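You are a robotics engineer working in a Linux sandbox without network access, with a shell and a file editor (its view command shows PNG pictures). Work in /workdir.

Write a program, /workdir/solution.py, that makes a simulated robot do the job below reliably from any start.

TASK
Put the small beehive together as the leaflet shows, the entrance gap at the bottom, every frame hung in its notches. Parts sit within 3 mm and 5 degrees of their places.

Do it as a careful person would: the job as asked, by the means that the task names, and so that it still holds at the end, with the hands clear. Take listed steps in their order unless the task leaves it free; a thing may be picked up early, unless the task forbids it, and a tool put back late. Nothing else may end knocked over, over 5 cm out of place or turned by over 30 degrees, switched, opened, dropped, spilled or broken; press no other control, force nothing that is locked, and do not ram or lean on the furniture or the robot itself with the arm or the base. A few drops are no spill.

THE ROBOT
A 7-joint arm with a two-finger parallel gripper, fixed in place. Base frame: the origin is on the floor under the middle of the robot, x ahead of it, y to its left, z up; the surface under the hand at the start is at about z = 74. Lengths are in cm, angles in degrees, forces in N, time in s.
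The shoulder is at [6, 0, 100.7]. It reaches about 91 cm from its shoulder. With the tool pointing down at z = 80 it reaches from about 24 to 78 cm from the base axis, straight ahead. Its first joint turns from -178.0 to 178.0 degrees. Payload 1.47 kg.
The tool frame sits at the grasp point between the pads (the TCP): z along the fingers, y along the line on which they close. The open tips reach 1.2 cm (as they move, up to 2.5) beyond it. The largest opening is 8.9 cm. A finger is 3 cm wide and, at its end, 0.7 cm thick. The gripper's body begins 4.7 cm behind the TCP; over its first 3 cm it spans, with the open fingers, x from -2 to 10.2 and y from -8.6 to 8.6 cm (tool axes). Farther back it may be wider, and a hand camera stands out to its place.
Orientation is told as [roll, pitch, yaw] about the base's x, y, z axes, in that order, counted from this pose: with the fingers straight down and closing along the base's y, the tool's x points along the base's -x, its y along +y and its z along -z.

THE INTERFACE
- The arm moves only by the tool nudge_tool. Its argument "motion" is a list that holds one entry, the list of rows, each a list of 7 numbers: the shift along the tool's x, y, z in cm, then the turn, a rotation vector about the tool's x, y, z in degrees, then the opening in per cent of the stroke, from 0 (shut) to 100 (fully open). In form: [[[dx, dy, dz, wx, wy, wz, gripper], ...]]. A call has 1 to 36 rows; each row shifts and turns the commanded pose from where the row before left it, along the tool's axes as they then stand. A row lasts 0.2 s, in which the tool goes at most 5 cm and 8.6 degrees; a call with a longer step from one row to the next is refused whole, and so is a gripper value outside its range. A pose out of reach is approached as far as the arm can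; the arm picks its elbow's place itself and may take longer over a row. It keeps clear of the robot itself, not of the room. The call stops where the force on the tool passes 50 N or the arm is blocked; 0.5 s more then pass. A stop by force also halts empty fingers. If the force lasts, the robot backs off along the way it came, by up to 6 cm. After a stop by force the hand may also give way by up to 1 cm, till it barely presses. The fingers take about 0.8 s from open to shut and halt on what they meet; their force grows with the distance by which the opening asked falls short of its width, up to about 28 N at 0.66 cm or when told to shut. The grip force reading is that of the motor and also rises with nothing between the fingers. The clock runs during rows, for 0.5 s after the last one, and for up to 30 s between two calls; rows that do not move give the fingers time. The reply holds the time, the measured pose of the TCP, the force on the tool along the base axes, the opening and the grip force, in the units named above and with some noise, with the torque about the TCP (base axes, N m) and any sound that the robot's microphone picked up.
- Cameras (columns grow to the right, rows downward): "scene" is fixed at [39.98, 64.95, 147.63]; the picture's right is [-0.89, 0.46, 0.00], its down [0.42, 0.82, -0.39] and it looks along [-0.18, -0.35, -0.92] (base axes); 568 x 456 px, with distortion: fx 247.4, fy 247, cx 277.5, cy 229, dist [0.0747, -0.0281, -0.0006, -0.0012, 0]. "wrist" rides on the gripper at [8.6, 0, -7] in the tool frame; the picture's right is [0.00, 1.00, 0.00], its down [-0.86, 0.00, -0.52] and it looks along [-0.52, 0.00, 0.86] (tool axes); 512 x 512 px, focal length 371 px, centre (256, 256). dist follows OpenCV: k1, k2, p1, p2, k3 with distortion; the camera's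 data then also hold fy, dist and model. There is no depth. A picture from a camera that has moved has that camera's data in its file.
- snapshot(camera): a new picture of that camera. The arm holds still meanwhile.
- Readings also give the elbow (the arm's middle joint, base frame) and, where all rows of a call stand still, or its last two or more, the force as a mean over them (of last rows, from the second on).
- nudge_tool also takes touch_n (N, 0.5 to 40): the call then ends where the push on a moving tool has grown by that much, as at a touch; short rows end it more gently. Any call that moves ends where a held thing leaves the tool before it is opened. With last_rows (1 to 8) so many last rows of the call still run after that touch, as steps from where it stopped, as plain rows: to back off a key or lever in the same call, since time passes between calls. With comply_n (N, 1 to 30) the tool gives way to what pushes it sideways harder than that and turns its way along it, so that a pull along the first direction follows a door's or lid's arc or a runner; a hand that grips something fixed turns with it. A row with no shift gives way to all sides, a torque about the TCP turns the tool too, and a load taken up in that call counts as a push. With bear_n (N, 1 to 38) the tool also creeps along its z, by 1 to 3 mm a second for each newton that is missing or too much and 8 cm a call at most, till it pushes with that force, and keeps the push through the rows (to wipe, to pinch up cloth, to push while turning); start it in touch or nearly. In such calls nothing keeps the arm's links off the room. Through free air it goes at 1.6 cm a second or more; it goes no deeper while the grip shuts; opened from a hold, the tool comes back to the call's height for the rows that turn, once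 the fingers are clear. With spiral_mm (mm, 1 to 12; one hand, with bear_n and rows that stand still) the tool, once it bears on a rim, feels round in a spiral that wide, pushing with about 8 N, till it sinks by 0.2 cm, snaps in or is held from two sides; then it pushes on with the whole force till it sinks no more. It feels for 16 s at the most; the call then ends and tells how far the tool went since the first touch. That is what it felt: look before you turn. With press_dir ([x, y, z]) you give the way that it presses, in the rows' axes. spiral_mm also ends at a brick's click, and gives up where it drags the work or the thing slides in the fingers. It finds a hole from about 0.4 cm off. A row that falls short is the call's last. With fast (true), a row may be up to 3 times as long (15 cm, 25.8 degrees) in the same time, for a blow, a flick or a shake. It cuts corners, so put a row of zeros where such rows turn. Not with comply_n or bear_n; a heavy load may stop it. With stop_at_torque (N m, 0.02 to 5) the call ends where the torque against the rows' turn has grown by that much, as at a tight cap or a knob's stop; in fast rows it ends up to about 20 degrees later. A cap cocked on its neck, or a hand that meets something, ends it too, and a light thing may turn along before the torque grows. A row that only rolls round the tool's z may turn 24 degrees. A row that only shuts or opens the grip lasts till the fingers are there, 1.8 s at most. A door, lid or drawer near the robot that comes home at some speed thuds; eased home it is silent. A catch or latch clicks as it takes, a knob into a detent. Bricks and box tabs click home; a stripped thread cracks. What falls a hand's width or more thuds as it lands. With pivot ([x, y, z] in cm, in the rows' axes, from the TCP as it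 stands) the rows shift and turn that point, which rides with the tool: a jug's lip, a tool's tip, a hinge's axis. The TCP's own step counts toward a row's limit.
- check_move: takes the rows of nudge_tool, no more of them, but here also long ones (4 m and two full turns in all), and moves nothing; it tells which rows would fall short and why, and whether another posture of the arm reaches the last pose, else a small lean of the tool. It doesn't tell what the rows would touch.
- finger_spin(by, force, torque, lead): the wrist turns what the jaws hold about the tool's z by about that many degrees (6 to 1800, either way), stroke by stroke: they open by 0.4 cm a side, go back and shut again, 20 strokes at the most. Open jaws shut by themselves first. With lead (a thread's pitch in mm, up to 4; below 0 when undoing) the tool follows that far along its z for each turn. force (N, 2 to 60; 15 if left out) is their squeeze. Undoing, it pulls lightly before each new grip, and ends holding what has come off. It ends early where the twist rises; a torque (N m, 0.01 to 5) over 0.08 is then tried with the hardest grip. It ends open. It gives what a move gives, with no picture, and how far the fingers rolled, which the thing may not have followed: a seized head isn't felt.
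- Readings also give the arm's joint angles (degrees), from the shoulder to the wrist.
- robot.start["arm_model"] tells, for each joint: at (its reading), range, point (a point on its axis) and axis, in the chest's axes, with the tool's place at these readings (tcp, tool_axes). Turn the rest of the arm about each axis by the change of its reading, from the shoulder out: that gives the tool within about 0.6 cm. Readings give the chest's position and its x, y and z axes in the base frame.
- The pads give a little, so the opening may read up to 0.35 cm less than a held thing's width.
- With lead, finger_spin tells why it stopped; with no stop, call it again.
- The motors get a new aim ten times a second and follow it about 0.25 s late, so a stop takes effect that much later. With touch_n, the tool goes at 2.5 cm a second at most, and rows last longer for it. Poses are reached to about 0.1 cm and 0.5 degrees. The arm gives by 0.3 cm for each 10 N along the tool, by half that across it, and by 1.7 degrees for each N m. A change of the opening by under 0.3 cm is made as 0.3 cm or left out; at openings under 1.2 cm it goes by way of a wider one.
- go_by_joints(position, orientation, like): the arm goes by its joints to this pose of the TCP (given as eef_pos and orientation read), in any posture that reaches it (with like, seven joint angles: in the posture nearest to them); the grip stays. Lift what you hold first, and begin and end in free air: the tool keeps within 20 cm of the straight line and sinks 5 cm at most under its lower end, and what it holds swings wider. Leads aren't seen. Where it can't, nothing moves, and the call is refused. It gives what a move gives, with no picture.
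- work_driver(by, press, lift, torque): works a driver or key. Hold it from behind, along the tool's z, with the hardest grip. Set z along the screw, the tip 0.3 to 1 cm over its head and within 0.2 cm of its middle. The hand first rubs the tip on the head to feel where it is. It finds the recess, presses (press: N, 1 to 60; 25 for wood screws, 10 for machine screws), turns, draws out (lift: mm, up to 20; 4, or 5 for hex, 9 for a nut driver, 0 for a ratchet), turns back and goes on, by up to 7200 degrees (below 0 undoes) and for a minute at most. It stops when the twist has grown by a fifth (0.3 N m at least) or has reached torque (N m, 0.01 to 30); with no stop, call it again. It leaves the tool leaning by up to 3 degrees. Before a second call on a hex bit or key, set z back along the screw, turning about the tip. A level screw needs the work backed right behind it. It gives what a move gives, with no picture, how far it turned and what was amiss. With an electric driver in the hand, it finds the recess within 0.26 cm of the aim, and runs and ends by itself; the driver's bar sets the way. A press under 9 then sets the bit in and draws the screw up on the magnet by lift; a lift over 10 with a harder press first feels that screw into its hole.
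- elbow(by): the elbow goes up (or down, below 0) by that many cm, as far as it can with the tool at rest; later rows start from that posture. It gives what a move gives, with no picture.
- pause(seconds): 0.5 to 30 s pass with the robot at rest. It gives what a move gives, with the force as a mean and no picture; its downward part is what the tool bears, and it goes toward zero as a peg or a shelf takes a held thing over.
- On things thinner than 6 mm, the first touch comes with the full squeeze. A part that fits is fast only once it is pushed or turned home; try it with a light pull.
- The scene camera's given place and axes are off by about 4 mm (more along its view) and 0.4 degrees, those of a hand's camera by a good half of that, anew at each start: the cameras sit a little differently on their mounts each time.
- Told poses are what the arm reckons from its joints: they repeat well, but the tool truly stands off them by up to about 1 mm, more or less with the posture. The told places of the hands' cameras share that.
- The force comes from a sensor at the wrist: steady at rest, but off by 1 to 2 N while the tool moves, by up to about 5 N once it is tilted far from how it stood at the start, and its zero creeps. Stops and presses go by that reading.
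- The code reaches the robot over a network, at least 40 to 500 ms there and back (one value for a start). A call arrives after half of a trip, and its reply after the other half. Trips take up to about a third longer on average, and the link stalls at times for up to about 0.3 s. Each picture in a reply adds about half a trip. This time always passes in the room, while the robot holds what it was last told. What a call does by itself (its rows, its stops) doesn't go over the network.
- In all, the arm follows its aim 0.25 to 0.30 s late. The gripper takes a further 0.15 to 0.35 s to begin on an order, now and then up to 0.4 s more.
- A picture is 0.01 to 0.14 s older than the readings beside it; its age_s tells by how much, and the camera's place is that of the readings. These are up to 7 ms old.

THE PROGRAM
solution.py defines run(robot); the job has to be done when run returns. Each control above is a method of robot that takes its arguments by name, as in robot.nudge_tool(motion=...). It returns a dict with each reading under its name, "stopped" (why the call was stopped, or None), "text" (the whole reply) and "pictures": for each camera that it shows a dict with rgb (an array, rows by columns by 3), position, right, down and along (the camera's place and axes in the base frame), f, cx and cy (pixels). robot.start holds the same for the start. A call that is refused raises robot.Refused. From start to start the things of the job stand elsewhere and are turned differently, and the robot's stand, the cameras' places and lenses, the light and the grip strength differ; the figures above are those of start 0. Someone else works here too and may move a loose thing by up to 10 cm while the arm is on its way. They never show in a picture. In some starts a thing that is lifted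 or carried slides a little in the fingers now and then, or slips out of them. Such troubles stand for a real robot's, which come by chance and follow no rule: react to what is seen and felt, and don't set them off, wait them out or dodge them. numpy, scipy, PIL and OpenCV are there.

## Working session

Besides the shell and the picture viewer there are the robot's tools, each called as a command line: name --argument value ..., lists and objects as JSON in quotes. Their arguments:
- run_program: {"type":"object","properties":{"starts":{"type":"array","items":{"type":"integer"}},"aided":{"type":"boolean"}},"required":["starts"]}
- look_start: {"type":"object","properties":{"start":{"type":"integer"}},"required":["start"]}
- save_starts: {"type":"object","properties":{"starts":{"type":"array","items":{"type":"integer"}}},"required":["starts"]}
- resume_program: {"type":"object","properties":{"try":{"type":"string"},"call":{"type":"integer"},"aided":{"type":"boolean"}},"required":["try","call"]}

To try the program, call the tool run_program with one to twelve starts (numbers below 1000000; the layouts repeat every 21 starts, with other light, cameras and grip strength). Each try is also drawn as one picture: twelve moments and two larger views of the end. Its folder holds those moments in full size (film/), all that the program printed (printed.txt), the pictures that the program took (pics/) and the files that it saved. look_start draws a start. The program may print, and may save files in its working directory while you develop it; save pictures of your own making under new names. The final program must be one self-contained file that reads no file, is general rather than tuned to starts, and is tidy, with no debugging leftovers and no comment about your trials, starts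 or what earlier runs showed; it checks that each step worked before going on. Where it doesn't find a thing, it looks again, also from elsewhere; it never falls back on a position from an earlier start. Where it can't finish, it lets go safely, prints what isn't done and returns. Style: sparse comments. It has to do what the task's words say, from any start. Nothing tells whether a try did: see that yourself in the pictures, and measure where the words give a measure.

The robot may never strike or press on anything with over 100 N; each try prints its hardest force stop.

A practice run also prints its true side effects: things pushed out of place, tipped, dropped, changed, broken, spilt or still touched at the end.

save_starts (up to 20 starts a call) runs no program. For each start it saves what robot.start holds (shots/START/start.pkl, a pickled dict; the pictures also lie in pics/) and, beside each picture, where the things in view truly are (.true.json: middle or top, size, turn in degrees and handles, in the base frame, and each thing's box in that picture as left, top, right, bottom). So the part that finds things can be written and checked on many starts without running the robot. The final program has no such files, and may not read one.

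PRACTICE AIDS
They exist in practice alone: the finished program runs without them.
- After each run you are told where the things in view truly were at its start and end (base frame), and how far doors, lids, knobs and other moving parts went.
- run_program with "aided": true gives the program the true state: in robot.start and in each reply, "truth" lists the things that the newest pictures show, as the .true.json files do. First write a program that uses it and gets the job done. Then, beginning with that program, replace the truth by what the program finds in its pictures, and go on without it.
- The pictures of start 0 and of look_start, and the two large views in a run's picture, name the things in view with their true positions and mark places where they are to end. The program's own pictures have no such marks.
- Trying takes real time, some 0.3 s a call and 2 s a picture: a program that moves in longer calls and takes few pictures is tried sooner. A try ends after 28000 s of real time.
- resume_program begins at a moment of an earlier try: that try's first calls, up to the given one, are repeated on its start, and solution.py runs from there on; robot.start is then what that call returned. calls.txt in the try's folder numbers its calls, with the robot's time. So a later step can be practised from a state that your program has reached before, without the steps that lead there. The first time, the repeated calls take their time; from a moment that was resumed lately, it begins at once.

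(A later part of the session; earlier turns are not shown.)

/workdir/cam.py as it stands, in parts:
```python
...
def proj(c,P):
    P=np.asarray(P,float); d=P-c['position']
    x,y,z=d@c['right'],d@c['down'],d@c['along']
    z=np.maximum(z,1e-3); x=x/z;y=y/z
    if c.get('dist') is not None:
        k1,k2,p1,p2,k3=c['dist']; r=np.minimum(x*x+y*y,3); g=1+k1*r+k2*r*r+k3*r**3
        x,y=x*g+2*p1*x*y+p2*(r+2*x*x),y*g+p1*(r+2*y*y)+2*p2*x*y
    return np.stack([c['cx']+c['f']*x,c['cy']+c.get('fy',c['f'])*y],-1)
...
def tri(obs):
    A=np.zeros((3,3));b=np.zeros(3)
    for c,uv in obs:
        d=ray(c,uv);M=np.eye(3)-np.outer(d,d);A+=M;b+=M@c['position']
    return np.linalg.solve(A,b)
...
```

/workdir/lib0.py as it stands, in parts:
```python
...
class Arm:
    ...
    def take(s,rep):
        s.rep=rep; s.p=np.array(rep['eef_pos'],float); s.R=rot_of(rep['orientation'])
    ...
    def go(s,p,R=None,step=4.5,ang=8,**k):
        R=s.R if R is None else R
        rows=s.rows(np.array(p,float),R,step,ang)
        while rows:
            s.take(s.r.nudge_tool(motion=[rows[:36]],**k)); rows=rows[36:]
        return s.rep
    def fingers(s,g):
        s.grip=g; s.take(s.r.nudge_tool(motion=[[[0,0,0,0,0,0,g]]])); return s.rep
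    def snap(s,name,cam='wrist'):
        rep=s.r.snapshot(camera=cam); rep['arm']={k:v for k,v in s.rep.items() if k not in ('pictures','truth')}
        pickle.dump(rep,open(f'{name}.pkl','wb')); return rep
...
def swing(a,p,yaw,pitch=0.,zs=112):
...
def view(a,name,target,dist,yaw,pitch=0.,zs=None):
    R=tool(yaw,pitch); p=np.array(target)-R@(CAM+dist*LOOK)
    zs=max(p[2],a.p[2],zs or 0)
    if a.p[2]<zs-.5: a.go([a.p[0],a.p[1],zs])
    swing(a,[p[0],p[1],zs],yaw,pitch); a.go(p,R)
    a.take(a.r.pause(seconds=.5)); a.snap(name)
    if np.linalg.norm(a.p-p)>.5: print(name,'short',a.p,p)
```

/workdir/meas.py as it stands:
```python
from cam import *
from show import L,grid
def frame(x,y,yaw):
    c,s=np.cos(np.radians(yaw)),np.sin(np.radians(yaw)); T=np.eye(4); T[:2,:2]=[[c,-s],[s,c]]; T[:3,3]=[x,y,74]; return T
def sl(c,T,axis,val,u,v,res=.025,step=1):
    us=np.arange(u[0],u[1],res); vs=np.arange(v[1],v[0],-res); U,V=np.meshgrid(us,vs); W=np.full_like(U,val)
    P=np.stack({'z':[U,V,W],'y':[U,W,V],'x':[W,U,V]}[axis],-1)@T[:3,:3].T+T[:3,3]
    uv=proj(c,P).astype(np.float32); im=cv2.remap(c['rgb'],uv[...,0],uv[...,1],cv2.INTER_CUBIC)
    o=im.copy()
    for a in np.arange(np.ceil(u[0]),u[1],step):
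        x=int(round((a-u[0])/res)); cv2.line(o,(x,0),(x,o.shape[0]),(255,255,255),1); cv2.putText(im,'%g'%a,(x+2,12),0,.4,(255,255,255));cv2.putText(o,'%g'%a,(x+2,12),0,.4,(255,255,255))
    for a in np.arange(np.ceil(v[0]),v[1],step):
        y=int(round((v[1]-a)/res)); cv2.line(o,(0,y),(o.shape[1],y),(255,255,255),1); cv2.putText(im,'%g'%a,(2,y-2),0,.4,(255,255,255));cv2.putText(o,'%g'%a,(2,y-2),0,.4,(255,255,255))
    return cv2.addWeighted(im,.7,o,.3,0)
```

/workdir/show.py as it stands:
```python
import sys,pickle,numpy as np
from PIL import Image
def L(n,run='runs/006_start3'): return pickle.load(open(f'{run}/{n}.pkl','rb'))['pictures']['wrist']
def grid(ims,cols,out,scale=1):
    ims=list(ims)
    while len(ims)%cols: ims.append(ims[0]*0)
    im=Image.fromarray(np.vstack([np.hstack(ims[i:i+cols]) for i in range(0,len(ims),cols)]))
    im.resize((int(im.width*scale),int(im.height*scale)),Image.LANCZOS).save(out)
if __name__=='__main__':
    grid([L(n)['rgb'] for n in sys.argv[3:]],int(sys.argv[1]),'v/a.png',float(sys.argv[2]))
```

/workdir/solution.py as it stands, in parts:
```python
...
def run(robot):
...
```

View /workdir/v/a.png

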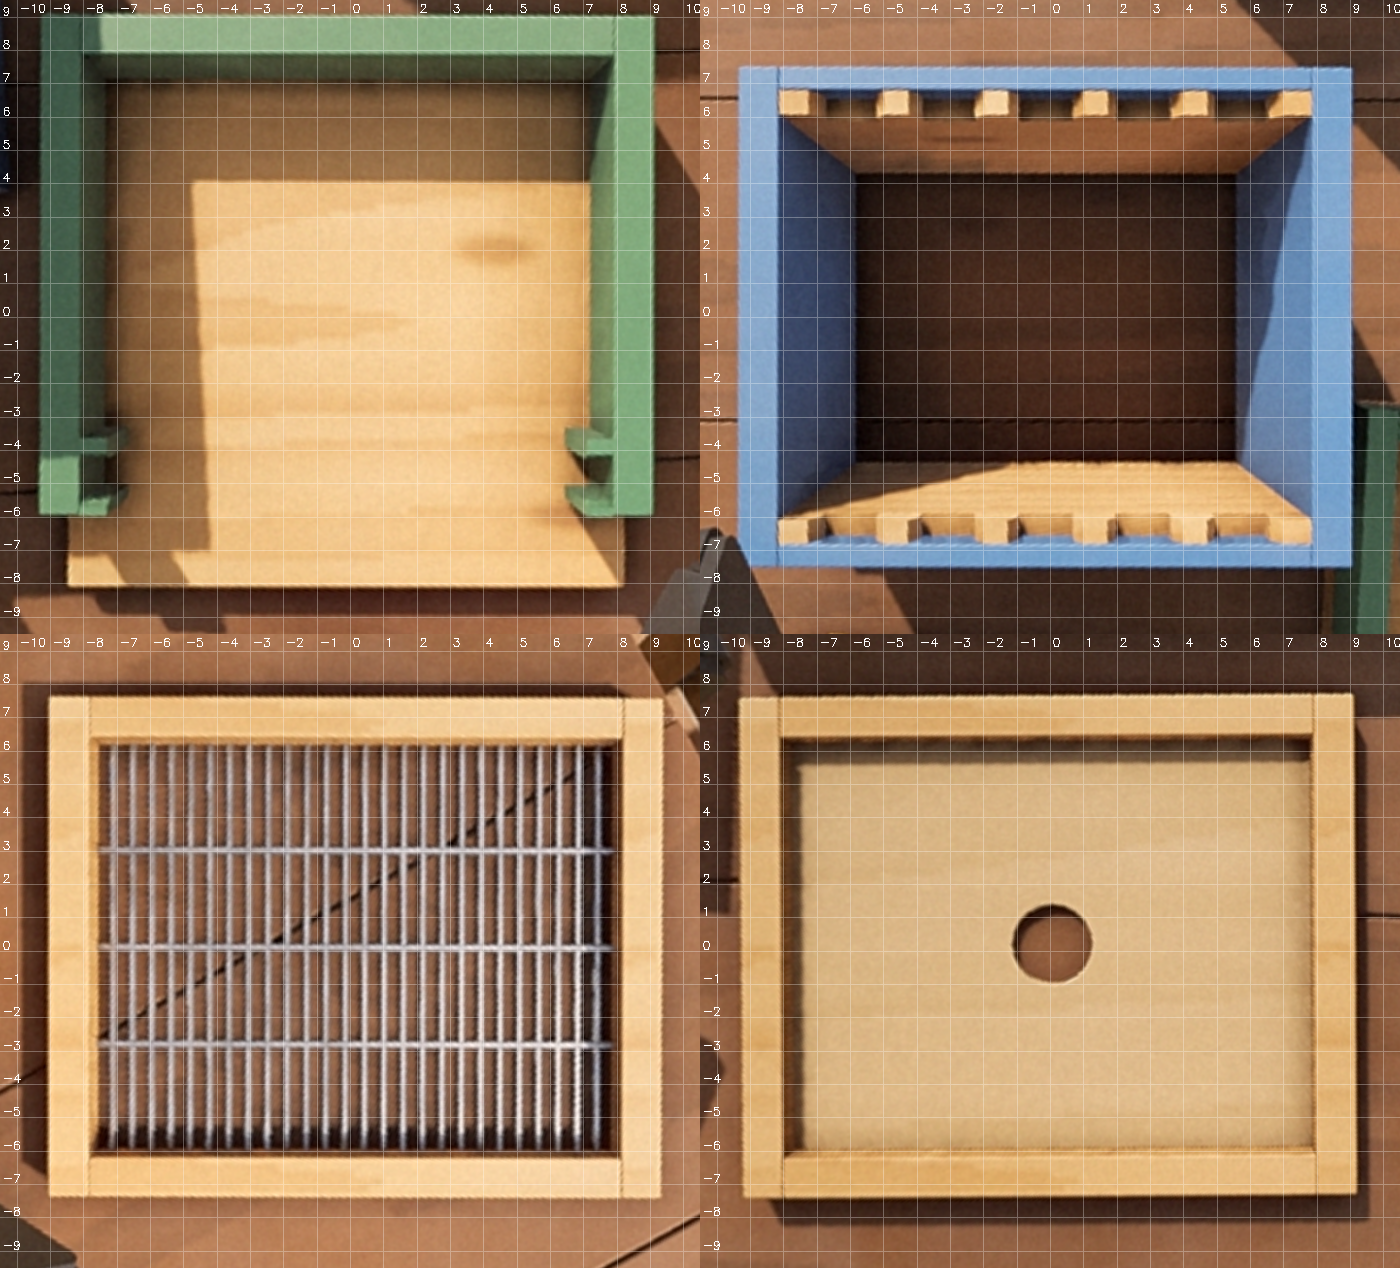

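```bash
cd /workdir && python3 -c "
from meas import *
F=frame(46.5,-11.7,-93);B=frame(59.5,9.5,-90);E=frame(42.4,34.7,61);C=frame(39.6,-61.4,-87);H=frame(58.4,-35.9,-89);K=frame(32.3,-16.3,-103);D=frame(38.8,5.3,-96);S=frame(41.7,-31,-109)
r=(-10.5,10.5);v=(-1,12)
grid([sl(L('floor0'),F,'y',9-1.2,r,v,.035),sl(L('block2'),K,'y',.6,r,v,.035),sl(L('floor0'),H,'x',-9.85,r,v,.035),sl(L('honey0'),H,'y',6.0,r,v,.035),sl(L('floor1'),D,'x',.5,r,v,.035),sl(L('floor3'),S,'x',-.5,r,v,.035),sl(L('floor1'),B,'x',9.85,r,v,.035),sl(L('brood0'),B,'y',6.0,r,v,.035),sl(L('deep0'),B,'y',-8.15,r,v,.035)],3,'v/a.png')"
```

```text
(no output)
```

View /workdir/v/a.png

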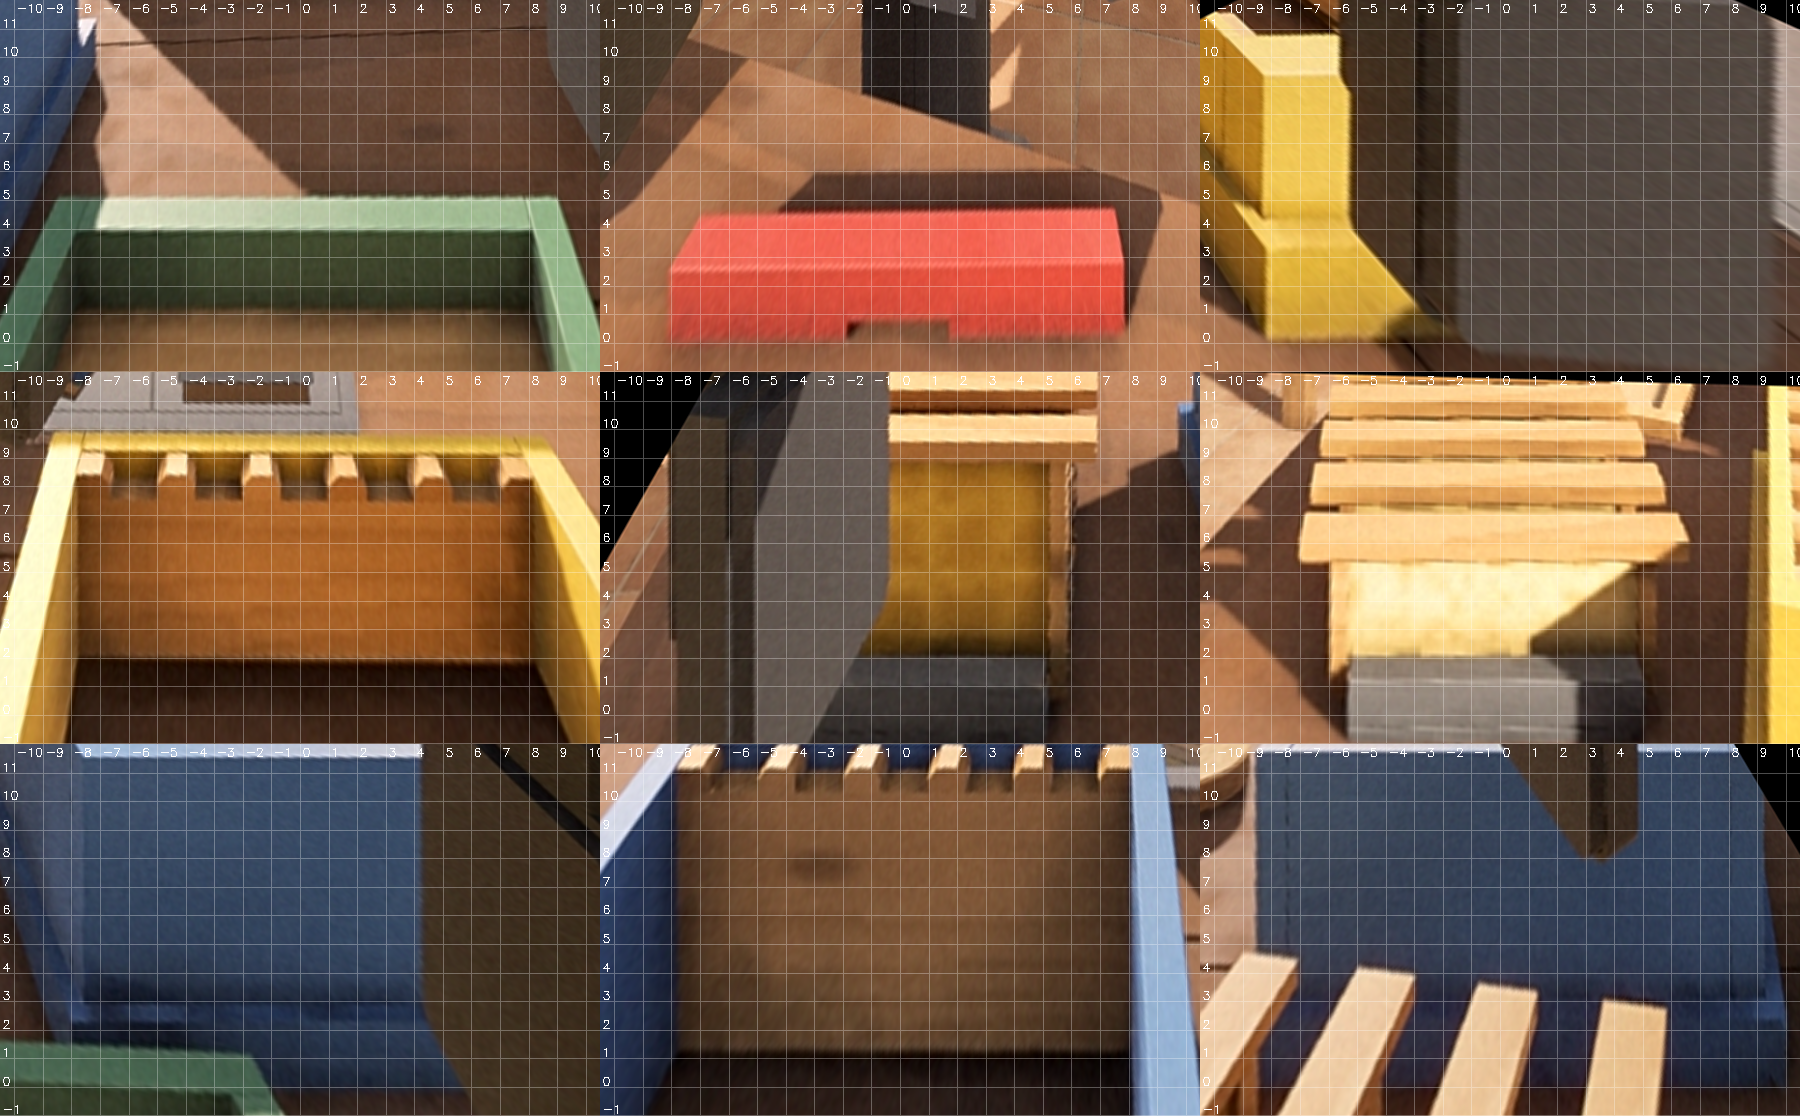

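```bash
cd /workdir && mkdir -p src && cat > src/10_geom.py <<'E'
"""Assembles the small beehive. Lengths are in cm, angles in degrees, poses are 4x4 matrices."""
import itertools

import cv2
import numpy as np
from scipy.spatial.transform import Rotation

TABLE = 74.0
UP = np.array([0.0, 0.0, 1.0])


# ---------------------------------------------------------------- poses

def pose(p=(0, 0, 0), rot=None):
    T = np.eye(4)
    T[:3, 3] = p
    if rot is not None:
        T[:3, :3] = rot
    return T


def turn(vector):
    return Rotation.from_rotvec(vector, degrees=True).as_matrix()


def flat(x=0.0, y=0.0, z=0.0, yaw=0.0):
    return pose((x, y, z), turn(UP * yaw))


def inv(T):
    return pose(-T[:3, :3].T @ T[:3, 3], T[:3, :3].T)


def apply(T, points):
    return np.asarray(points, float) @ T[:3, :3].T + T[:3, 3]


def step_of(twist):
    return pose(twist[:3], turn(twist[3:]))


def twist_of(T):
    return np.r_[T[:3, 3], Rotation.from_matrix(T[:3, :3]).as_rotvec(degrees=True)]


def yaw_of(T):
    return np.degrees(np.arctan2(-T[0, 1], T[1, 1]))


def tilt_of(T):
    return np.degrees(np.arccos(np.clip(T[2, 2], -1, 1)))


def wrap(angle, period=360.0):
    return (angle + period / 2) % period - period / 2


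def norm(v):
    return np.linalg.norm(v, axis=-1)

E
cat > src/20_shapes.py <<'E'

# ---------------------------------------------------------------- the parts, as unions of painted boxes

NONE, WOOD, GREEN, RED, BLUE, YELLOW, WAX, METAL, GREY, HAND = range(10)


class Shape:
    def __init__(self, boxes, spacing=0.3):
        table = np.array(boxes, float)
        self.lo, self.hi = table[:, 0:6:2], table[:, 1:6:2]
        self.paint = table[:, 6].astype(int)
        self.height = self.hi[:, 2].max()
        keys = {}
        self.face = np.array([[keys.setdefault((k, round(row[k], 2), row[6]), len(keys)) for k in range(6)]
                              for row in table])
        self.points, self.tangents = self._edges(spacing)

    def paint_at(self, points):
        inside = ((points[:, None] > self.lo) & (points[:, None] < self.hi)).all(2)
        return np.where(inside.any(1), self.paint[inside.argmax(1)], NONE)

    def _edges(self, spacing):
        points, tangents, eye = [], [], np.eye(3)
        for lo, hi, paint in zip(self.lo, self.hi, self.paint):
            if paint in (HAND, GREY, WAX):
                continue
            for k, s, t in itertools.product(range(3), (-1, 1), (-1, 1)):
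                a, b = s * eye[(k + 1) % 3], t * eye[(k + 2) % 3]
                count = int((hi[k] - lo[k] - 0.1) / spacing)
                along = (np.arange(count) - (count - 1) / 2) * spacing
                p = (lo + hi) / 2 + (a + b) * (hi - lo) / 2 + along[:, None] * eye[k]
                left, right, corner = (self.paint_at(p + 0.02 * d) for d in (a - b, b - a, a + b))
                convex = (left == NONE) & (right == NONE)
                seam = ((left == NONE) & (right > paint)) | ((right == NONE) & (left > paint))
                keep = (convex | seam) & (corner == NONE)
                points.append(p[keep])
                tangents.append(np.tile(eye[k], (keep.sum(), 1)))
        return (np.vstack(points), np.vstack(tangents)) if points else (np.zeros((0, 3)),) * 2


def mirrored(x0, x1, y0, y1, z0, z1, paint):
    xs = {(x0, x1), (-x1, -x0)}
    ys = {(y0, y1), (-y1, -y0)}
    return [(*x, *y, z0, z1, paint) for x in sorted(xs) for y in sorted(ys)]


def ring(x, y, wall_x, wall_y, z0, z1, paint):
    return (mirrored(x - wall_x, x, -y, y, z0, z1, paint)
            + mirrored(wall_x - x, x - wall_x, y - wall_y, y, z0, z1, paint))


def hive_box(skirt, top, paint):
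    boxes = ring(9.2, 7.5, 1.2, 0.65, skirt, top, paint)
    boxes += ring(9.85, 8.15, 0.5, 0.5, 0, skirt, paint) + ring(9.85, 8.15, 0.65, 0.65, skirt, skirt + 1.2, paint)
    boxes += mirrored(-8, 8, 6.05, 6.85, skirt, top - 0.8, WOOD)
    for x0, x1 in ((0.95, 2.05), (3.95, 5.05), (6.95, 8)):
        boxes += mirrored(x0, x1, 6.05, 6.85, top - 0.8, top - 0.01, WOOD)
    return Shape(boxes)


def comb_frame(top):
    return Shape([(-0.8, 0.8, -6.75, 6.75, top - 0.7, top, WOOD), (-0.4, 0.4, -5.1, 5.1, 0, 0.6, WOOD),
                  (-0.15, 0.15, -5.1, 5.1, 0.6, top - 0.7, WAX)] + mirrored(-0.4, 0.4, 5.1, 5.7, 0, top - 0.7, WOOD))


def hive_floor():
    boxes = [(-9.2, 9.2, -10.5, 7.5, 0, 1.2, WOOD), (-8, 8, 6.3, 7.5, 1.2, 4, GREEN)]
    boxes += mirrored(8, 9.2, -7.5, 7.5, 1.2, 4, GREEN)
    for x in ((-8, -7.2), (7.2, 8)):
        boxes += [(*x, -7.5, -7.1, 1.2, 4, GREEN), (*x, -5.6, -5.2, 1.2, 4, GREEN)]
    return Shape(boxes)


SHAPES = {
    'floor': hive_floor(),
    'block': Shape([(-7.9, 7.9, -0.6, 0.6, 0.8, 2.7, RED)] + mirrored(1.8, 7.9, -0.6, 0.6, 0, 0.8, RED)),
    'brood box': hive_box(1.2, 11.2, BLUE),
    'honey box': hive_box(2.0, 8.5, YELLOW),
    'deep frame': comb_frame(9.2),
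    'shallow frame': comb_frame(5.7),
    'excluder': Shape(ring(9.2, 7.5, 1.2, 1.2, 0, 1.1, WOOD)),
    'crown board': Shape(ring(9.2, 7.5, 1.2, 1.2, 0, 1.1, WOOD) + [(-8, 8, -6.3, 6.3, 0, 0.3, WOOD)]),
    'roof': Shape(ring(9.85, 8.15, 0.5, 0.5, 0, 2.8, GREEN) + [(-9.85, 9.85, -8.15, 8.15, 2.8, 3.2, METAL),
                                                               (-4, 4, -0.8, 0.8, 3.2, 5.0, GREEN)]),
}


def finger_boxes(width):
    """The fingers with their links, in the tool frame, at this opening."""
    half, tip = width / 2, tip_reach(width)
    return (mirrored(-1.6, 1.6, half, half + 0.8, tip - 1.5, tip, HAND)
            + mirrored(-1.6, 1.6, half, half + 1.3, tip - 4.0, tip - 1.5, HAND)
            + mirrored(-1.7, 1.7, half, half + 3.3, tip - 7.5, tip - 4.0, HAND))


def tip_reach(width):
    return np.sqrt(5.5 ** 2 - (width / 2 - 0.9) ** 2) - 3.0

E
cat > src/30_fit.py <<'E'

# ---------------------------------------------------------------- fitting shapes to the edges in pictures

class View:
    """One picture of the hand camera, with the tool's pose and opening at the time."""

    def __init__(self, picture, tool, width):
        self.rgb = picture['rgb'].astype(np.float32)
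        self.f, self.centre = picture['f'], np.array([picture['cx'], picture['cy']]) - 0.5
        axes = Rotation.from_matrix(np.column_stack([picture[k] for k in ('right', 'down', 'along')]))
        self.told = pose(picture['position'], axes.as_matrix())
        self.tool, self.fingers = tool, Shape(finger_boxes(width))

    def pixels(self, in_camera):
        return self.centre + self.f * in_camera[..., :2] / np.maximum(in_camera[..., 2:], 0.1)

    def rays(self, pixels):
        return np.concatenate([(pixels - self.centre) / self.f, np.ones(pixels.shape[:-1] + (1,))], -1)

    def inside(self, pixels, margin=3):
        return ((pixels > margin) & (pixels < np.array(self.rgb.shape[1::-1]) - 1 - margin)).all(-1)


def sample(image, pixels):
    pixels = pixels.astype(np.float32)
    return cv2.remap(image, pixels[..., 0], pixels[..., 1], cv2.INTER_CUBIC, borderMode=cv2.BORDER_REPLICATE)


def cast(camera, rays, bodies):
    """Depth, face number and paint of what each ray meets first; bodies are (shape, pose) pairs."""
    depth = np.full(len(rays), np.inf)
    face, paint = np.full(len(rays), -1), np.full(len(rays), NONE)
    for number, (shape, T) in enumerate(bodies):
        local = inv(T) @ camera
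        d = rays @ local[:3, :3].T
        d[np.abs(d) < 1e-9] = 1e-9
        a, b = (shape.lo.min(0) - local[:3, 3]) / d, (shape.hi.max(0) - local[:3, 3]) / d
        which = np.flatnonzero(np.maximum(np.minimum(a, b).max(1), 0) < np.maximum(a, b).min(1))
        if not len(which):
            continue
        d = d[which]
        a, b = (shape.lo - local[:3, 3]) / d[:, None], (shape.hi - local[:3, 3]) / d[:, None]
        entry = np.minimum(a, b)
        near = entry.max(2)
        near[(near > np.maximum(a, b).min(2)) | (near < 0)] = np.inf
        rows, box = np.arange(len(d)), near.argmin(1)
        axis = entry[rows, box].argmax(1)
        first = near[rows, box] < depth[which]
        depth[which[first]] = near[rows, box][first]
        face[which[first]] = (1000 * number + shape.face[box, 2 * axis + (d[rows, axis] < 0)])[first]
        paint[which[first]] = shape.paint[box][first]
    return depth, face, paint


def outline(view, camera, shape, T, points):
    """Pixels of these edge points of the shape, and the edges' normals in the picture."""
    local = inv(camera) @ T
    p = apply(local, shape.points[points])
    pixels = view.pixels(p)
    t = view.pixels(p + 0.01 * shape.tangents[points] @ local[:3, :3].T) - pixels
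    length = np.maximum(norm(t), 1e-9)
    return p, pixels, t[:, ::-1] * [-1, 1] / length[:, None], length * p[:, 2] / (0.01 * view.f)


def clean_edges(view, camera, shape, T, others):
    """The edge points that show with a plain face on both sides, and the paints of those faces."""
    p, pixels, normal, stretch = outline(view, camera, shape, T, slice(None))
    points = np.flatnonzero(view.inside(pixels, 6) & (p[:, 2] > 2) & (stretch > 0.3))
    p, pixels, normal = p[points], pixels[points], normal[points]
    probes = pixels + np.array([0, -3.5, -0.7, 0.7, 3.5])[:, None, None] * normal
    bodies = [(shape, T), (view.fingers, view.tool), *others]
    depth, face, paint = (a.reshape(5, -1) for a in cast(camera, view.rays(probes).reshape(-1, 3), bodies))
    good = ((depth[0] > p[:, 2] - 0.1) & (face[1] == face[2]) & (face[3] == face[4]) & (face[2] != face[3])
            & (paint != HAND).all(0))
    return points[good], paint[2:4].T[good]


def edge_strength(view, pixels, normal, offsets):
    """The colour step at each offset along the normals."""
    across = pixels[:, None] + offsets[:, None] * normal[:, None]
    sideways = (normal[:, ::-1] * [-1, 1])[:, None]
    profile = sum(sample(view.rgb, across + k * sideways) for k in (-2, -1, 0, 1, 2)) / 5
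    step = np.zeros(profile.shape[:2])
    step[:, 2:-2] = norm(profile[:, 4:] - profile[:, :-4])
    return step, profile


def find_edges(view, pixels, normal, paints, reach):
    """For each point, how far along its normal the picture's edge lies, and how much to trust that."""
    offsets = np.arange(-reach - 3, reach + 3.1, 0.5)
    step, profile = edge_strength(view, pixels, normal, offsets)
    contrast = step / (profile.mean(2) + 40)
    peak = np.zeros(step.shape, bool)
    peak[:, 6:-6] = ((step >= np.roll(step, 1, 1)) & (step > np.roll(step, -1, 1)))[:, 6:-6]
    merit = peak * contrast / (contrast + 0.15) * np.exp(-0.5 * (offsets / reach) ** 2)
    rows, best = np.arange(len(step)), np.clip(merit.argmax(1), 1, len(offsets) - 2)
    a, b, c = (step[rows, best + k] for k in (-1, 0, 1))
    found = offsets[best] + 0.25 * np.clip((a - c) / np.minimum(a - 2 * b + c, -1e-6), -1, 1)
    weight = peak[rows, best] * np.clip((contrast[rows, best] - 0.04) / 0.2, 0, 1)
    return found, weight


def jacobians(view, camera, T, body_points, p, normal):
    """Change of the offsets along the normals with a twist of the body, and with one of the camera."""
    g = np.column_stack([normal, -(normal * p[:, :2]).sum(1) / p[:, 2]]) * (view.f / p[:, 2:])
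    h = g @ (inv(camera) @ T)[:3, :3]
    return np.hstack([h, np.radians(np.cross(body_points, h))]), -np.hstack([g, np.radians(np.cross(p, g))])
E
cat > build.sh <<'E'
#!/bin/bash
cd /workdir; cat src/[1-8]*.py > core.py; cat src/[1-9]*.py > full.py
E
chmod +x build.sh; ./build.sh
cat > dims.py <<'E'
from core import *
import pickle,sys
from show import grid
def load(n,run='runs/006_start3'):
    r=pickle.load(open(f'{run}/{n}.pkl','rb')); a=r['arm']
    tool=pose(a['eef_pos'],Rotation.from_euler('xyz',a['orientation'],degrees=True).as_matrix()@np.diag([-1.,1,-1]))
    return View(r['pictures']['wrist'],tool,a['width'])
def draw(view,cam,bodies,scale=2):
    im=cv2.resize(view.rgb.astype(np.uint8),None,fx=scale,fy=scale,interpolation=cv2.INTER_CUBIC)
    for i,(s,T) in enumerate(bodies):
        pts,pa=clean_edges(view,cam,s,T,bodies[:i]+bodies[i+1:])
        for u in outline(view,cam,s,T,pts)[1]: cv2.circle(im,tuple(np.round(((u+.5)*scale-.5)*8).astype(int)),8,(255,0,255),-1,cv2.LINE_AA,3)
    return im
def bundle(V,B,names,eye,reaches,freedims=True,perview=0.03):
    keys={}
    for it,reach in enumerate(reaches):
        obs=[]
        for vi,v in enumerate(V):
            cam=v.told@v.adj@eye
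            for bi,(s,T) in enumerate(B):
                if norm(T[:3,3]-cam[:3,3])>45: continue
                pts,pa=clean_edges(v,cam,s,T,[tuple(b) for b in B[:bi]+B[bi+1:]])
                if len(pts)<10: continue
                p,px,n,_=outline(v,cam,s,T,pts); off,w=find_edges(v,px,n,pa,reach)
                Jb,Jc=jacobians(v,cam,T,s.points[pts],p,n)
                D=[]
                for k in range(3):
                    c=s.points[pts][:,k]; act=s.tangents[pts][:,k]==0
                    sym=not(names[bi]=='floor' and k==1) and k<2
                    ids=np.array([keys.setdefault((names[bi],'xyz'[k],round(abs(x) if sym else x,2)),len(keys)) if a else -1 for x,a in zip(c,act)])
                    D.append((ids,Jb[:,k]*(np.sign(c) if sym else 1)))
                obs.append((vi,bi,off,w,Jb,Jc,D))
        nb,nv=len(B),len(V); N=6+6*nb+6*nv+len(keys); o2=6+6*nb;o3=o2+6*nv
        from scipy import sparse
        Js=[];r=[];W=[]
        for vi,bi,off,w,Jb,Jc,D in obs:
            J=np.zeros((len(off),N));J[:,:6]=Jc;J[:,6+6*bi:12+6*bi]=Jb;J[:,o2+6*vi:o2+6*vi+6]=Jc
            for ids,val in D: m=ids>=0; J[np.flatnonzero(m),o3+ids[m]]=val[m]
            Js.append(sparse.csr_matrix(J));r.append(off);W.append(w)
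        J=sparse.vstack(Js).tocsr();r=np.concatenate(r);W=np.concatenate(W)
        last=it==len(reaches)-1
        sig=np.r_[[.3]*3,[.3]*3,np.tile([5,5,.05 ,.01,.01,5],nb),np.tile([perview]*3+[perview]*3,nv),[(.1 if (freedims and last and not(k[1]=='z' and abs(k[2]-SHAPES[k[0]].height)<.001 and k[0]!='roof')) else 1e-4) for k in keys]]
        x0=np.r_[twist_of(eye),np.concatenate([[0,0,(T[2,3]-74)-(.6 if 'frame' in n else 0),0,0,0] for n,(s,T) in zip(names,B)]),np.concatenate([twist_of(v.adj) for v in V]),np.zeros(len(keys))]
        x=np.zeros(N)
        for k in range(12):
            e=r-J@x; sc=max(.4,reach/2*.7**k); w=W/(1+(e/sc)**2)**2/ (1.0**2)
            H=(J.T@sparse.diags(w)@J).toarray()+np.diag(sig**-2.); x=np.linalg.solve(H,J.T@(w*r)-x0*sig**-2.)
        eye=eye@step_of(x[:6])
        for bi in range(nb): B[bi][1]=B[bi][1]@step_of(x[6+6*bi:12+6*bi])
        for vi,v in enumerate(V): v.adj=v.adj@step_of(x[o2+6*vi:o2+6*vi+6])
        print(reach,len(r),'med',np.median(abs(e[W>.3])).round(2),twist_of(eye).round(3))
    sd=np.sqrt(np.diag(np.linalg.inv(H)))
    out={}
    for k,i in sorted(keys.items()): 
        if sd[o3+i]<.05: out.setdefault((k[0],k[1]),[]).append('%.2f>%.2f'%(k[2],k[2]+x[o3+i])+('?' if sd[o3+i]>.015 else ''))
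    for k,v in out.items(): print(k,' '.join(v))
    return eye
if __name__=='__main__':
    ns=[f'{n}{k}' for n in 'floor block brood deep excl honey shal crown roof plug'.split() for k in range(5)]
    V=[load(n) for n in ns]
    for v in V: v.adj=np.eye(4)
    I=[('floor',flat(46.5,-11.7,74,-93)@flat(0,1.5)),('block',flat(32.3,-16.3,74,-103)),('brood box',flat(59.5,9.5,74,-90)),('honey box',flat(58.4,-35.9,74,-89)),('excluder',flat(42.4,34.7,74,61)),('crown board',flat(39.6,-61.4,74,-87))]
    I+=[('deep frame',flat(x,y,74.6,-96)) for x,y in [(40.3,18.8),(39.9,15.4),(39.5,12.1),(39.2,8.7),(38.8,5.3)]]
    I+=[('shallow frame',flat(x,y,74.6,-109)) for x,y in [(41.7,-31),(40.6,-34.2),(39.4,-37.5),(38.3,-40.7),(37.2,-43.9)]]
    names=[n for n,T in I];B=[[SHAPES[n],T] for n,T in I]
    eye=bundle(V,B,names,np.eye(4),[6,4,3,2.5,2.5])
    for n,(s,T) in zip(names,B): print(n,T[:3,3].round(2),yaw_of(T).round(2))
    A=np.array([twist_of(v.adj) for v in V]);print(A.std(0).round(3))
    pickle.dump((eye,names,[T for s,T in B],{n:v.adj for n,v in zip(ns,V)}),open('ba.pkl','wb'))
E
time python3 dims.py
```

```text
6 41465 med 0.24 [-0.023 -0.013  0.043 -0.036  0.214 -0.063]
4 41590 med 0.22 [-0.03  -0.016  0.044 -0.042  0.226 -0.065]
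3 41581 med 0.21 [-0.031 -0.015  0.044 -0.041  0.228 -0.065]
2.5 41580 med 0.21 [-0.031 -0.014  0.043 -0.039  0.229 -0.066]
2.5 41605 med 0.12 [-0.023 -0.007  0.028 -0.024  0.215 -0.061]
('block', 'x') 1.80>1.80? 7.90>7.92
('block', 'y') 0.60>0.61
('block', 'z') 0.00>0.27? 0.80>0.87? 2.70>2.70
('brood box', 'x') 0.95>0.94? 2.05>2.10? 3.95>3.92? 5.05>5.09? 6.95>6.97? 8.00>8.00 9.20>9.19 9.85>9.87
('brood box', 'y') 6.05>6.08 6.85>6.81 7.50>7.49 8.15>8.18
('brood box', 'z') 0.00>0.01 1.20>1.19 2.40>2.40 10.40>10.27? 11.19>11.11 11.20>11.20
('crown board', 'x') 8.00>8.00 9.20>9.21
('crown board', 'y') 6.30>6.30 7.50>7.52
('crown board', 'z') 0.00>0.10 1.10>1.10
('deep frame', 'x') 0.40>0.51 0.80>0.82
('deep frame', 'y') 5.10>5.12 5.70>5.69 6.75>6.77
('deep frame', 'z') 0.00>0.03? 8.50>8.54 9.20>9.20
('excluder', 'x') 8.00>7.99 9.20>9.21
('excluder', 'y') 6.30>6.30 7.50>7.51
('excluder', 'z') 0.00>0.09 1.10>1.10
('floor', 'x') 7.20>7.21 8.00>8.01 9.20>9.19
('floor', 'y') -10.50>-10.49? -7.50>-7.49? -7.10>-7.09? -5.60>-5.67? -5.20>-5.19? 6.30>6.33? 7.50>7.51?
('floor', 'z') 0.00>0.06 1.20>1.23 4.00>4.00
('honey box', 'x') 0.95>0.96? 2.05>2.09? 3.95>3.92? 5.05>5.08? 6.95>6.94? 8.00>7.99 9.20>9.20 9.35>9.41? 9.85>9.88
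('honey box', 'y') 6.05>6.08 6.85>6.79 7.50>7.47 7.65>7.80? 8.15>8.18
('honey box', 'z') 0.00>0.06 2.00>1.99 3.20>3.24 7.70>7.56 8.49>8.41 8.50>8.50
('shallow frame', 'x') 0.40>0.50 0.80>0.83
('shallow frame', 'y') 5.10>5.11 5.70>5.70 6.75>6.76
('shallow frame', 'z') 0.00>0.02? 5.00>5.05 5.70>5.70
floor [ 47.99 -11.76  73.97] -93.07
block [ 32.25 -16.28  73.99] -103.45
brood box [59.49  9.54 73.99] -89.99
honey box [ 58.44 -35.88  73.98] -89.47
excluder [42.41 34.75 73.99] 60.9
crown board [ 39.62 -61.35  73.99] -86.49
deep frame [40.27 18.85 74.61] -96.3
deep frame [39.9  15.47 74.62] -96.3
deep frame [39.53 12.09 74.62] -96.28
deep frame [39.16  8.71 74.61] -96.28
deep frame [38.79  5.33 74.61] -96.28
shallow frame [ 41.67 -31.02  74.61] -109.15
shallow frame [ 40.55 -34.23  74.62] -109.15
shallow frame [ 39.44 -37.44  74.62] -109.15
shallow frame [ 38.32 -40.65  74.62] -109.13
shallow frame [ 37.21 -43.86  74.62] -109.13
[0.011 0.013 0.015 0.01  0.008 0.008]
real	0m21.954s
user	0m20.438s
sys	0m1.003s
```

```bash
cd /workdir
python3 -c "
from meas import *
from show import *
ims=[L(n)['rgb'] for n in ['roof1','roof3','roof4','plug0','plug2','plug4']]
ims[3:]=[cv2.resize(i[192:320,192:320],None,fx=4,fy=4,interpolation=cv2.INTER_CUBIC) for i in ims[3:]]
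grid(ims,3,'v/a.png',1)"
```

```text
(no output)
```

View /workdir/v/a.png

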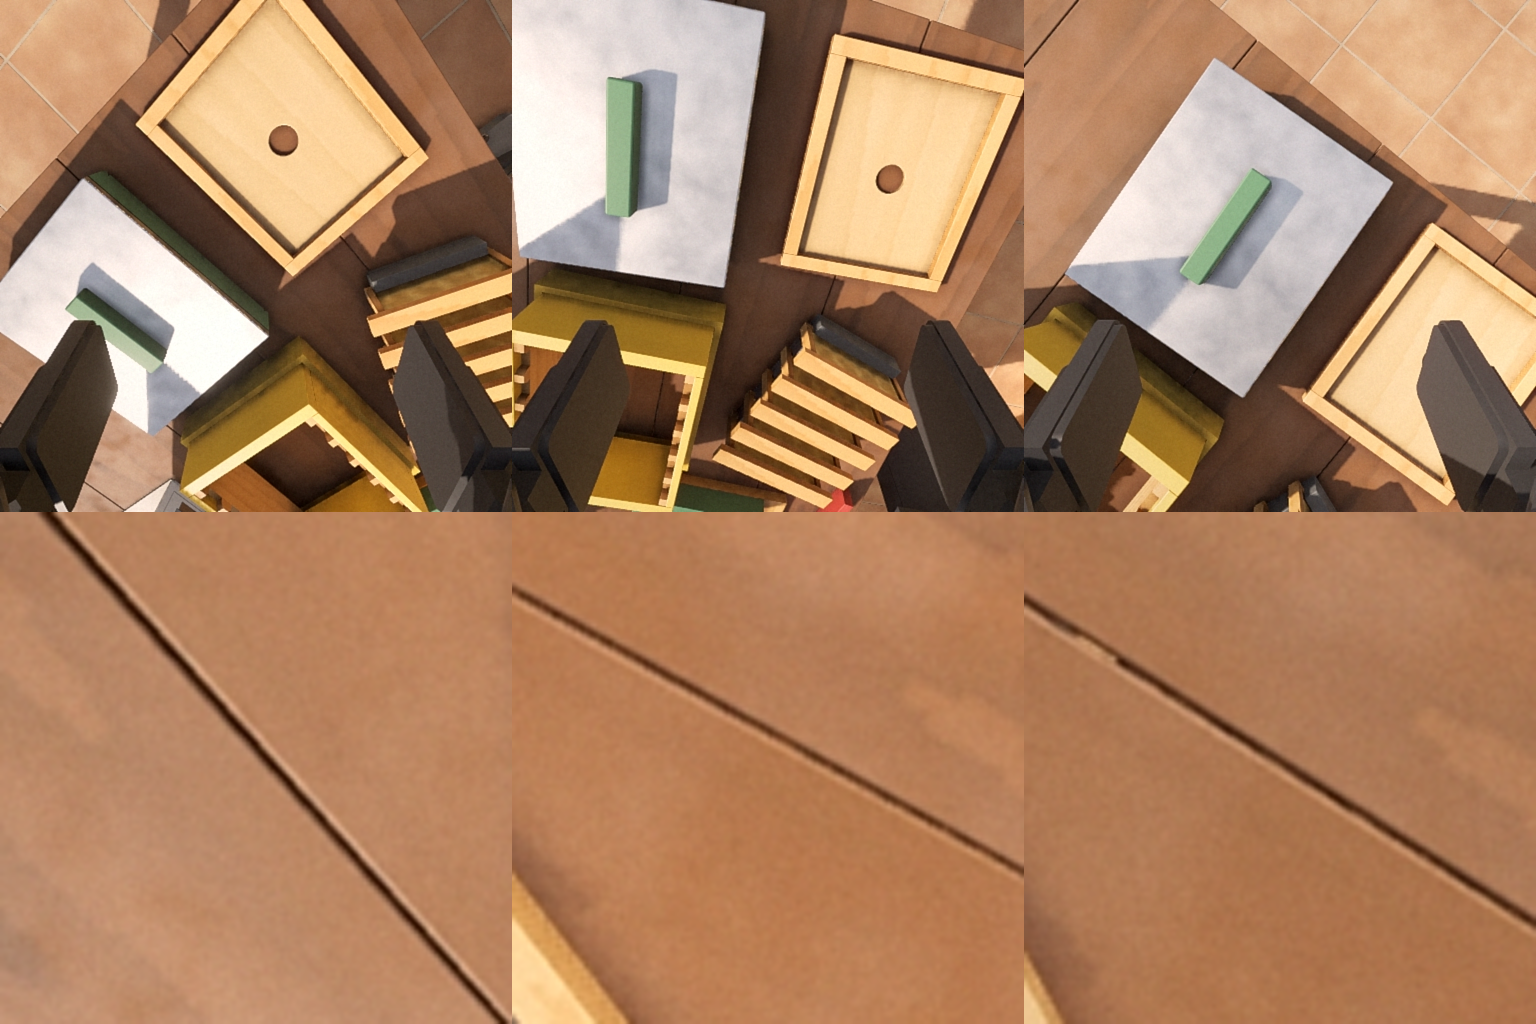

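```bash
cd /workdir && cat > t1.py <<'E'
from meas import *
import pickle, core
eye,names,Ts,adj=pickle.load(open('ba.pkl','rb'))
def C(n):
    c=dict(L(n)); T=core.pose(c['position'],np.column_stack([c['right'],c['down'],c['along']]))@adj[n]@eye
    c.update(position=T[:3,3],right=T[:3,0],down=T[:3,1],along=T[:3,2],cx=255.5,cy=255.5); return c
if __name__=='__main__':
    P=tri([(C('brood4'),((1410-1331)/1.3,(897-665)/1.3)),(C('brood0'),(506/1.3,(1082-665)/1.3))]);print(P)
    for a,b in [((764-512,13),(1392-1024,184)),((723-512,287),(1243-1024,396)),((519-512,256),(1066-1024,272)),((608-512,78),(1253-1024,169)),((606-512,214),(1180-1024,272)),((632-512,81),(1272-1024,181))]:
        print(tri([(C('roof3'),a),(C('roof4'),b)]).round(2))
    ims=[]
    for n in ['plug0','plug1','plug2','plug3','plug4','brood0','brood3','brood4']:
        u=proj(C(n),P); print(n,u.round())
        ims.append(cv2.resize(cv2.getRectSubPix(L(n)['rgb'],(90,90),(float(u[0]),float(u[1]))),None,fx=4,fy=4,interpolation=cv2.INTER_CUBIC))
    grid(ims,4,'v/a.png')
E
python3 t1.py
```

```text
[63.16142394 28.28265137 75.7491201 ]
[ 52.68 -69.43  78.1 ]
[ 51.16 -50.08  78.5 ]
[ 67.   -48.99  78.82]
[ 61.   -63.36  80.19]
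[ 60.36 -54.59  80.14]
[ 59.45 -63.55  80.46]
plug0 [132. 298.]
plug1 [156. 154.]
plug2 [376. 177.]
plug3 [332. 339.]
plug4 [363. 168.]
brood0 [389. 321.]
brood3 [360. -38.]
brood4 [ 61. 178.]
```

View /workdir/v/a.png

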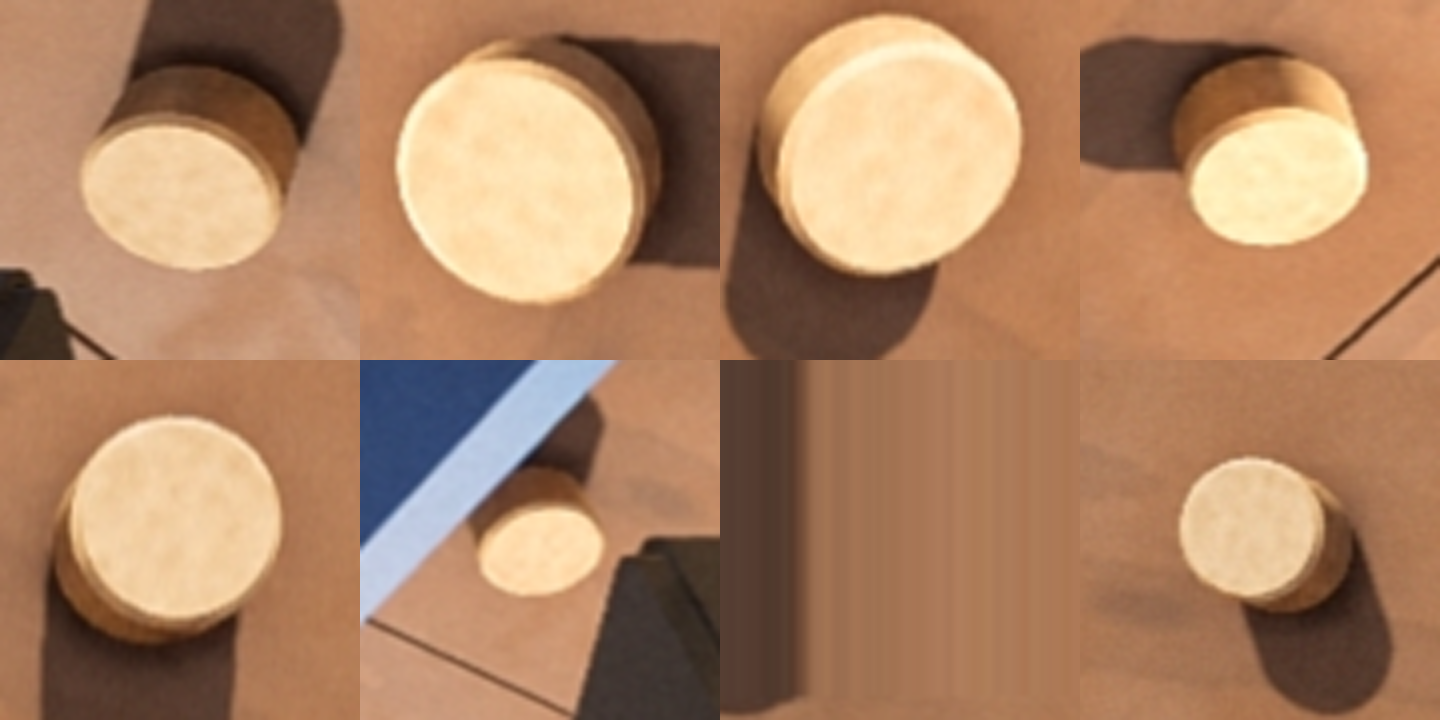

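```bash
cd /workdir && cat lib0.py > solution.py; cat >> solution.py <<'E'
def run(robot):
    a=Arm(robot)
    out=open('log.txt','w')
    def pr(*x): print(*x,file=out,flush=True)
    def st(t): pr(t,a.rep['time'],a.rep['eef_pos'],a.rep['orientation'],a.rep['ft_force'],a.rep['width'],a.rep['grasp_force'],a.rep['stopped'])
    view(a,'lf0',[77,-3,79.5],19,8,-28,zs=100)
    view(a,'lf1',[86,-14,93],19,5,-28,zs=100)
    view(a,'lf2',[86,-28,93],19,-10,-28,zs=100)
    a.go([50,0,106]); 
    swing(a,[52,36,100],330,0)
    view(a,'pl0',[63.2,28.3,75],17,330,-35,zs=100)
    a.go(a.p+[0,0,10]); swing(a,[56,42,95],200,0)
    for g in (100,75,50,30,20,10,0):
        a.fingers(g); st(f'g{g}'); a.snap(f'g{g}')
    for g in (0,25,50):
        a.fingers(g); a.go([56,42,78],tool(200)); a.take(robot.pause(seconds=.5)); st('above')
        a.take(robot.nudge_tool(motion=[[[0,0,.1,0,0,0,g]]*25],touch_n=3)); st('touch')
        a.take(robot.pause(seconds=.5)); st('rest')
        a.go(a.p+[0,0,2])
    a.go([56,42,85],tool(200)); st('moved')
    for k in range(3): a.take(robot.pause(seconds=.5)); st('pause')
    for k in range(3): a.take(robot.nudge_tool(motion=[[[0,0,0,0,0,0,50]]])); st('zero')
    for d in (.02,.02,.05,.05,.1,.1,-.02,-.05,-.1):
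        a.take(robot.nudge_tool(motion=[[[0,d,0,0,0,0,50]]])); st(f'dy{d}')
    for d in (.1,.1,.3,.3,-.1,-.3):
        a.take(robot.nudge_tool(motion=[[[0,0,0,0,0,d,50]]])); st(f'wz{d}')
    for d in (.1,.3,-.3):
        a.take(robot.nudge_tool(motion=[[[0,0,0,d,0,0,50]]])); st(f'wx{d}')
    for k in range(3):
        a.go([50,40,90],tool(210)); st('far')
        for i in range(3): a.go([50,40,90],tool(210)); st('again')
        a.go([56,42,85],tool(200))
    pr(a.rep['text'])
E
```

```text
(no output)
```

run_program --starts '[3]'

```text
start 3: the program ran to its end; ended at 129 s after 94 calls; force stops 0; side effects: none; picture: runs/007_start3/film.png
truly, at the start (base frame, cm): hive floor middle [46.5, -11.7, 76.0], turned -93.0 degrees; entrance block middle [32.3, -16.3, 75.4], turned -103.0 degrees; brood box middle [59.5, 9.5, 79.6], turned -90.0 degrees; deep frame middle [40.3, 18.8, 79.2], turned -96.0 degrees; deep frame middle [39.9, 15.4, 79.2], turned -96.0 degrees; deep frame middle [39.5, 12.1, 79.2], turned -96.0 degrees; deep frame middle [39.2, 8.7, 79.2], turned -96.0 degrees; deep frame middle [38.8, 5.3, 79.2], turned -96.0 degrees; queen excluder middle [42.4, 34.7, 74.5], turned 61.0 degrees; honey box middle [58.4, -35.9, 78.2], turned -89.0 degrees; shallow frame middle [41.7, -31.0, 77.4], turned -109.0 degrees; shallow frame middle [40.6, -34.2, 77.4], turned -109.0 degrees; shallow frame middle [39.4, -37.5, 77.4], turned -109.0 degrees; shallow frame middle [38.3, -40.7, 77.4], turned -109.0 degrees; shallow frame middle [37.2, -43.9, 77.4], turned -109.0 degrees; crown board middle [39.6, -61.4, 74.5], turned -87.0 degrees
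truly, at the end (base frame, cm): hive floor middle [46.5, -11.7, 76.0], turned -93.0 degrees; brood box middle [59.5, 9.5, 79.6], turned -90.0 degrees; deep frame middle [40.3, 18.8, 79.2], turned -96.0 degrees; deep frame middle [39.9, 15.4, 79.2], turned -96.0 degrees; deep frame middle [39.5, 12.1, 79.2], turned -96.0 degrees; deep frame middle [39.2, 8.7, 79.2], turned -96.0 degrees; deep frame middle [38.8, 5.3, 79.2], turned -96.0 degrees; queen excluder middle [42.4, 34.7, 74.5], turned 61.0 degrees; honey box middle [58.4, -35.9, 78.2], turned -89.0 degrees; shallow frame middle [40.6, -34.2, 77.4], turned -109.0 degrees; shallow frame middle [39.4, -37.5, 77.4], turned -109.0 degrees; shallow frame middle [38.3, -40.7, 77.4], turned -109.0 degrees; shallow frame middle [37.2, -43.9, 77.4], turned -109.0 degrees; crown board middle [39.6, -61.4, 74.5], turned -87.0 degrees; cork bung middle [63.4, 28.4, 75.0], turned -2.0 degrees; hive roof middle [60.0, -59.1, 77.0], turned -85.0 degrees
```

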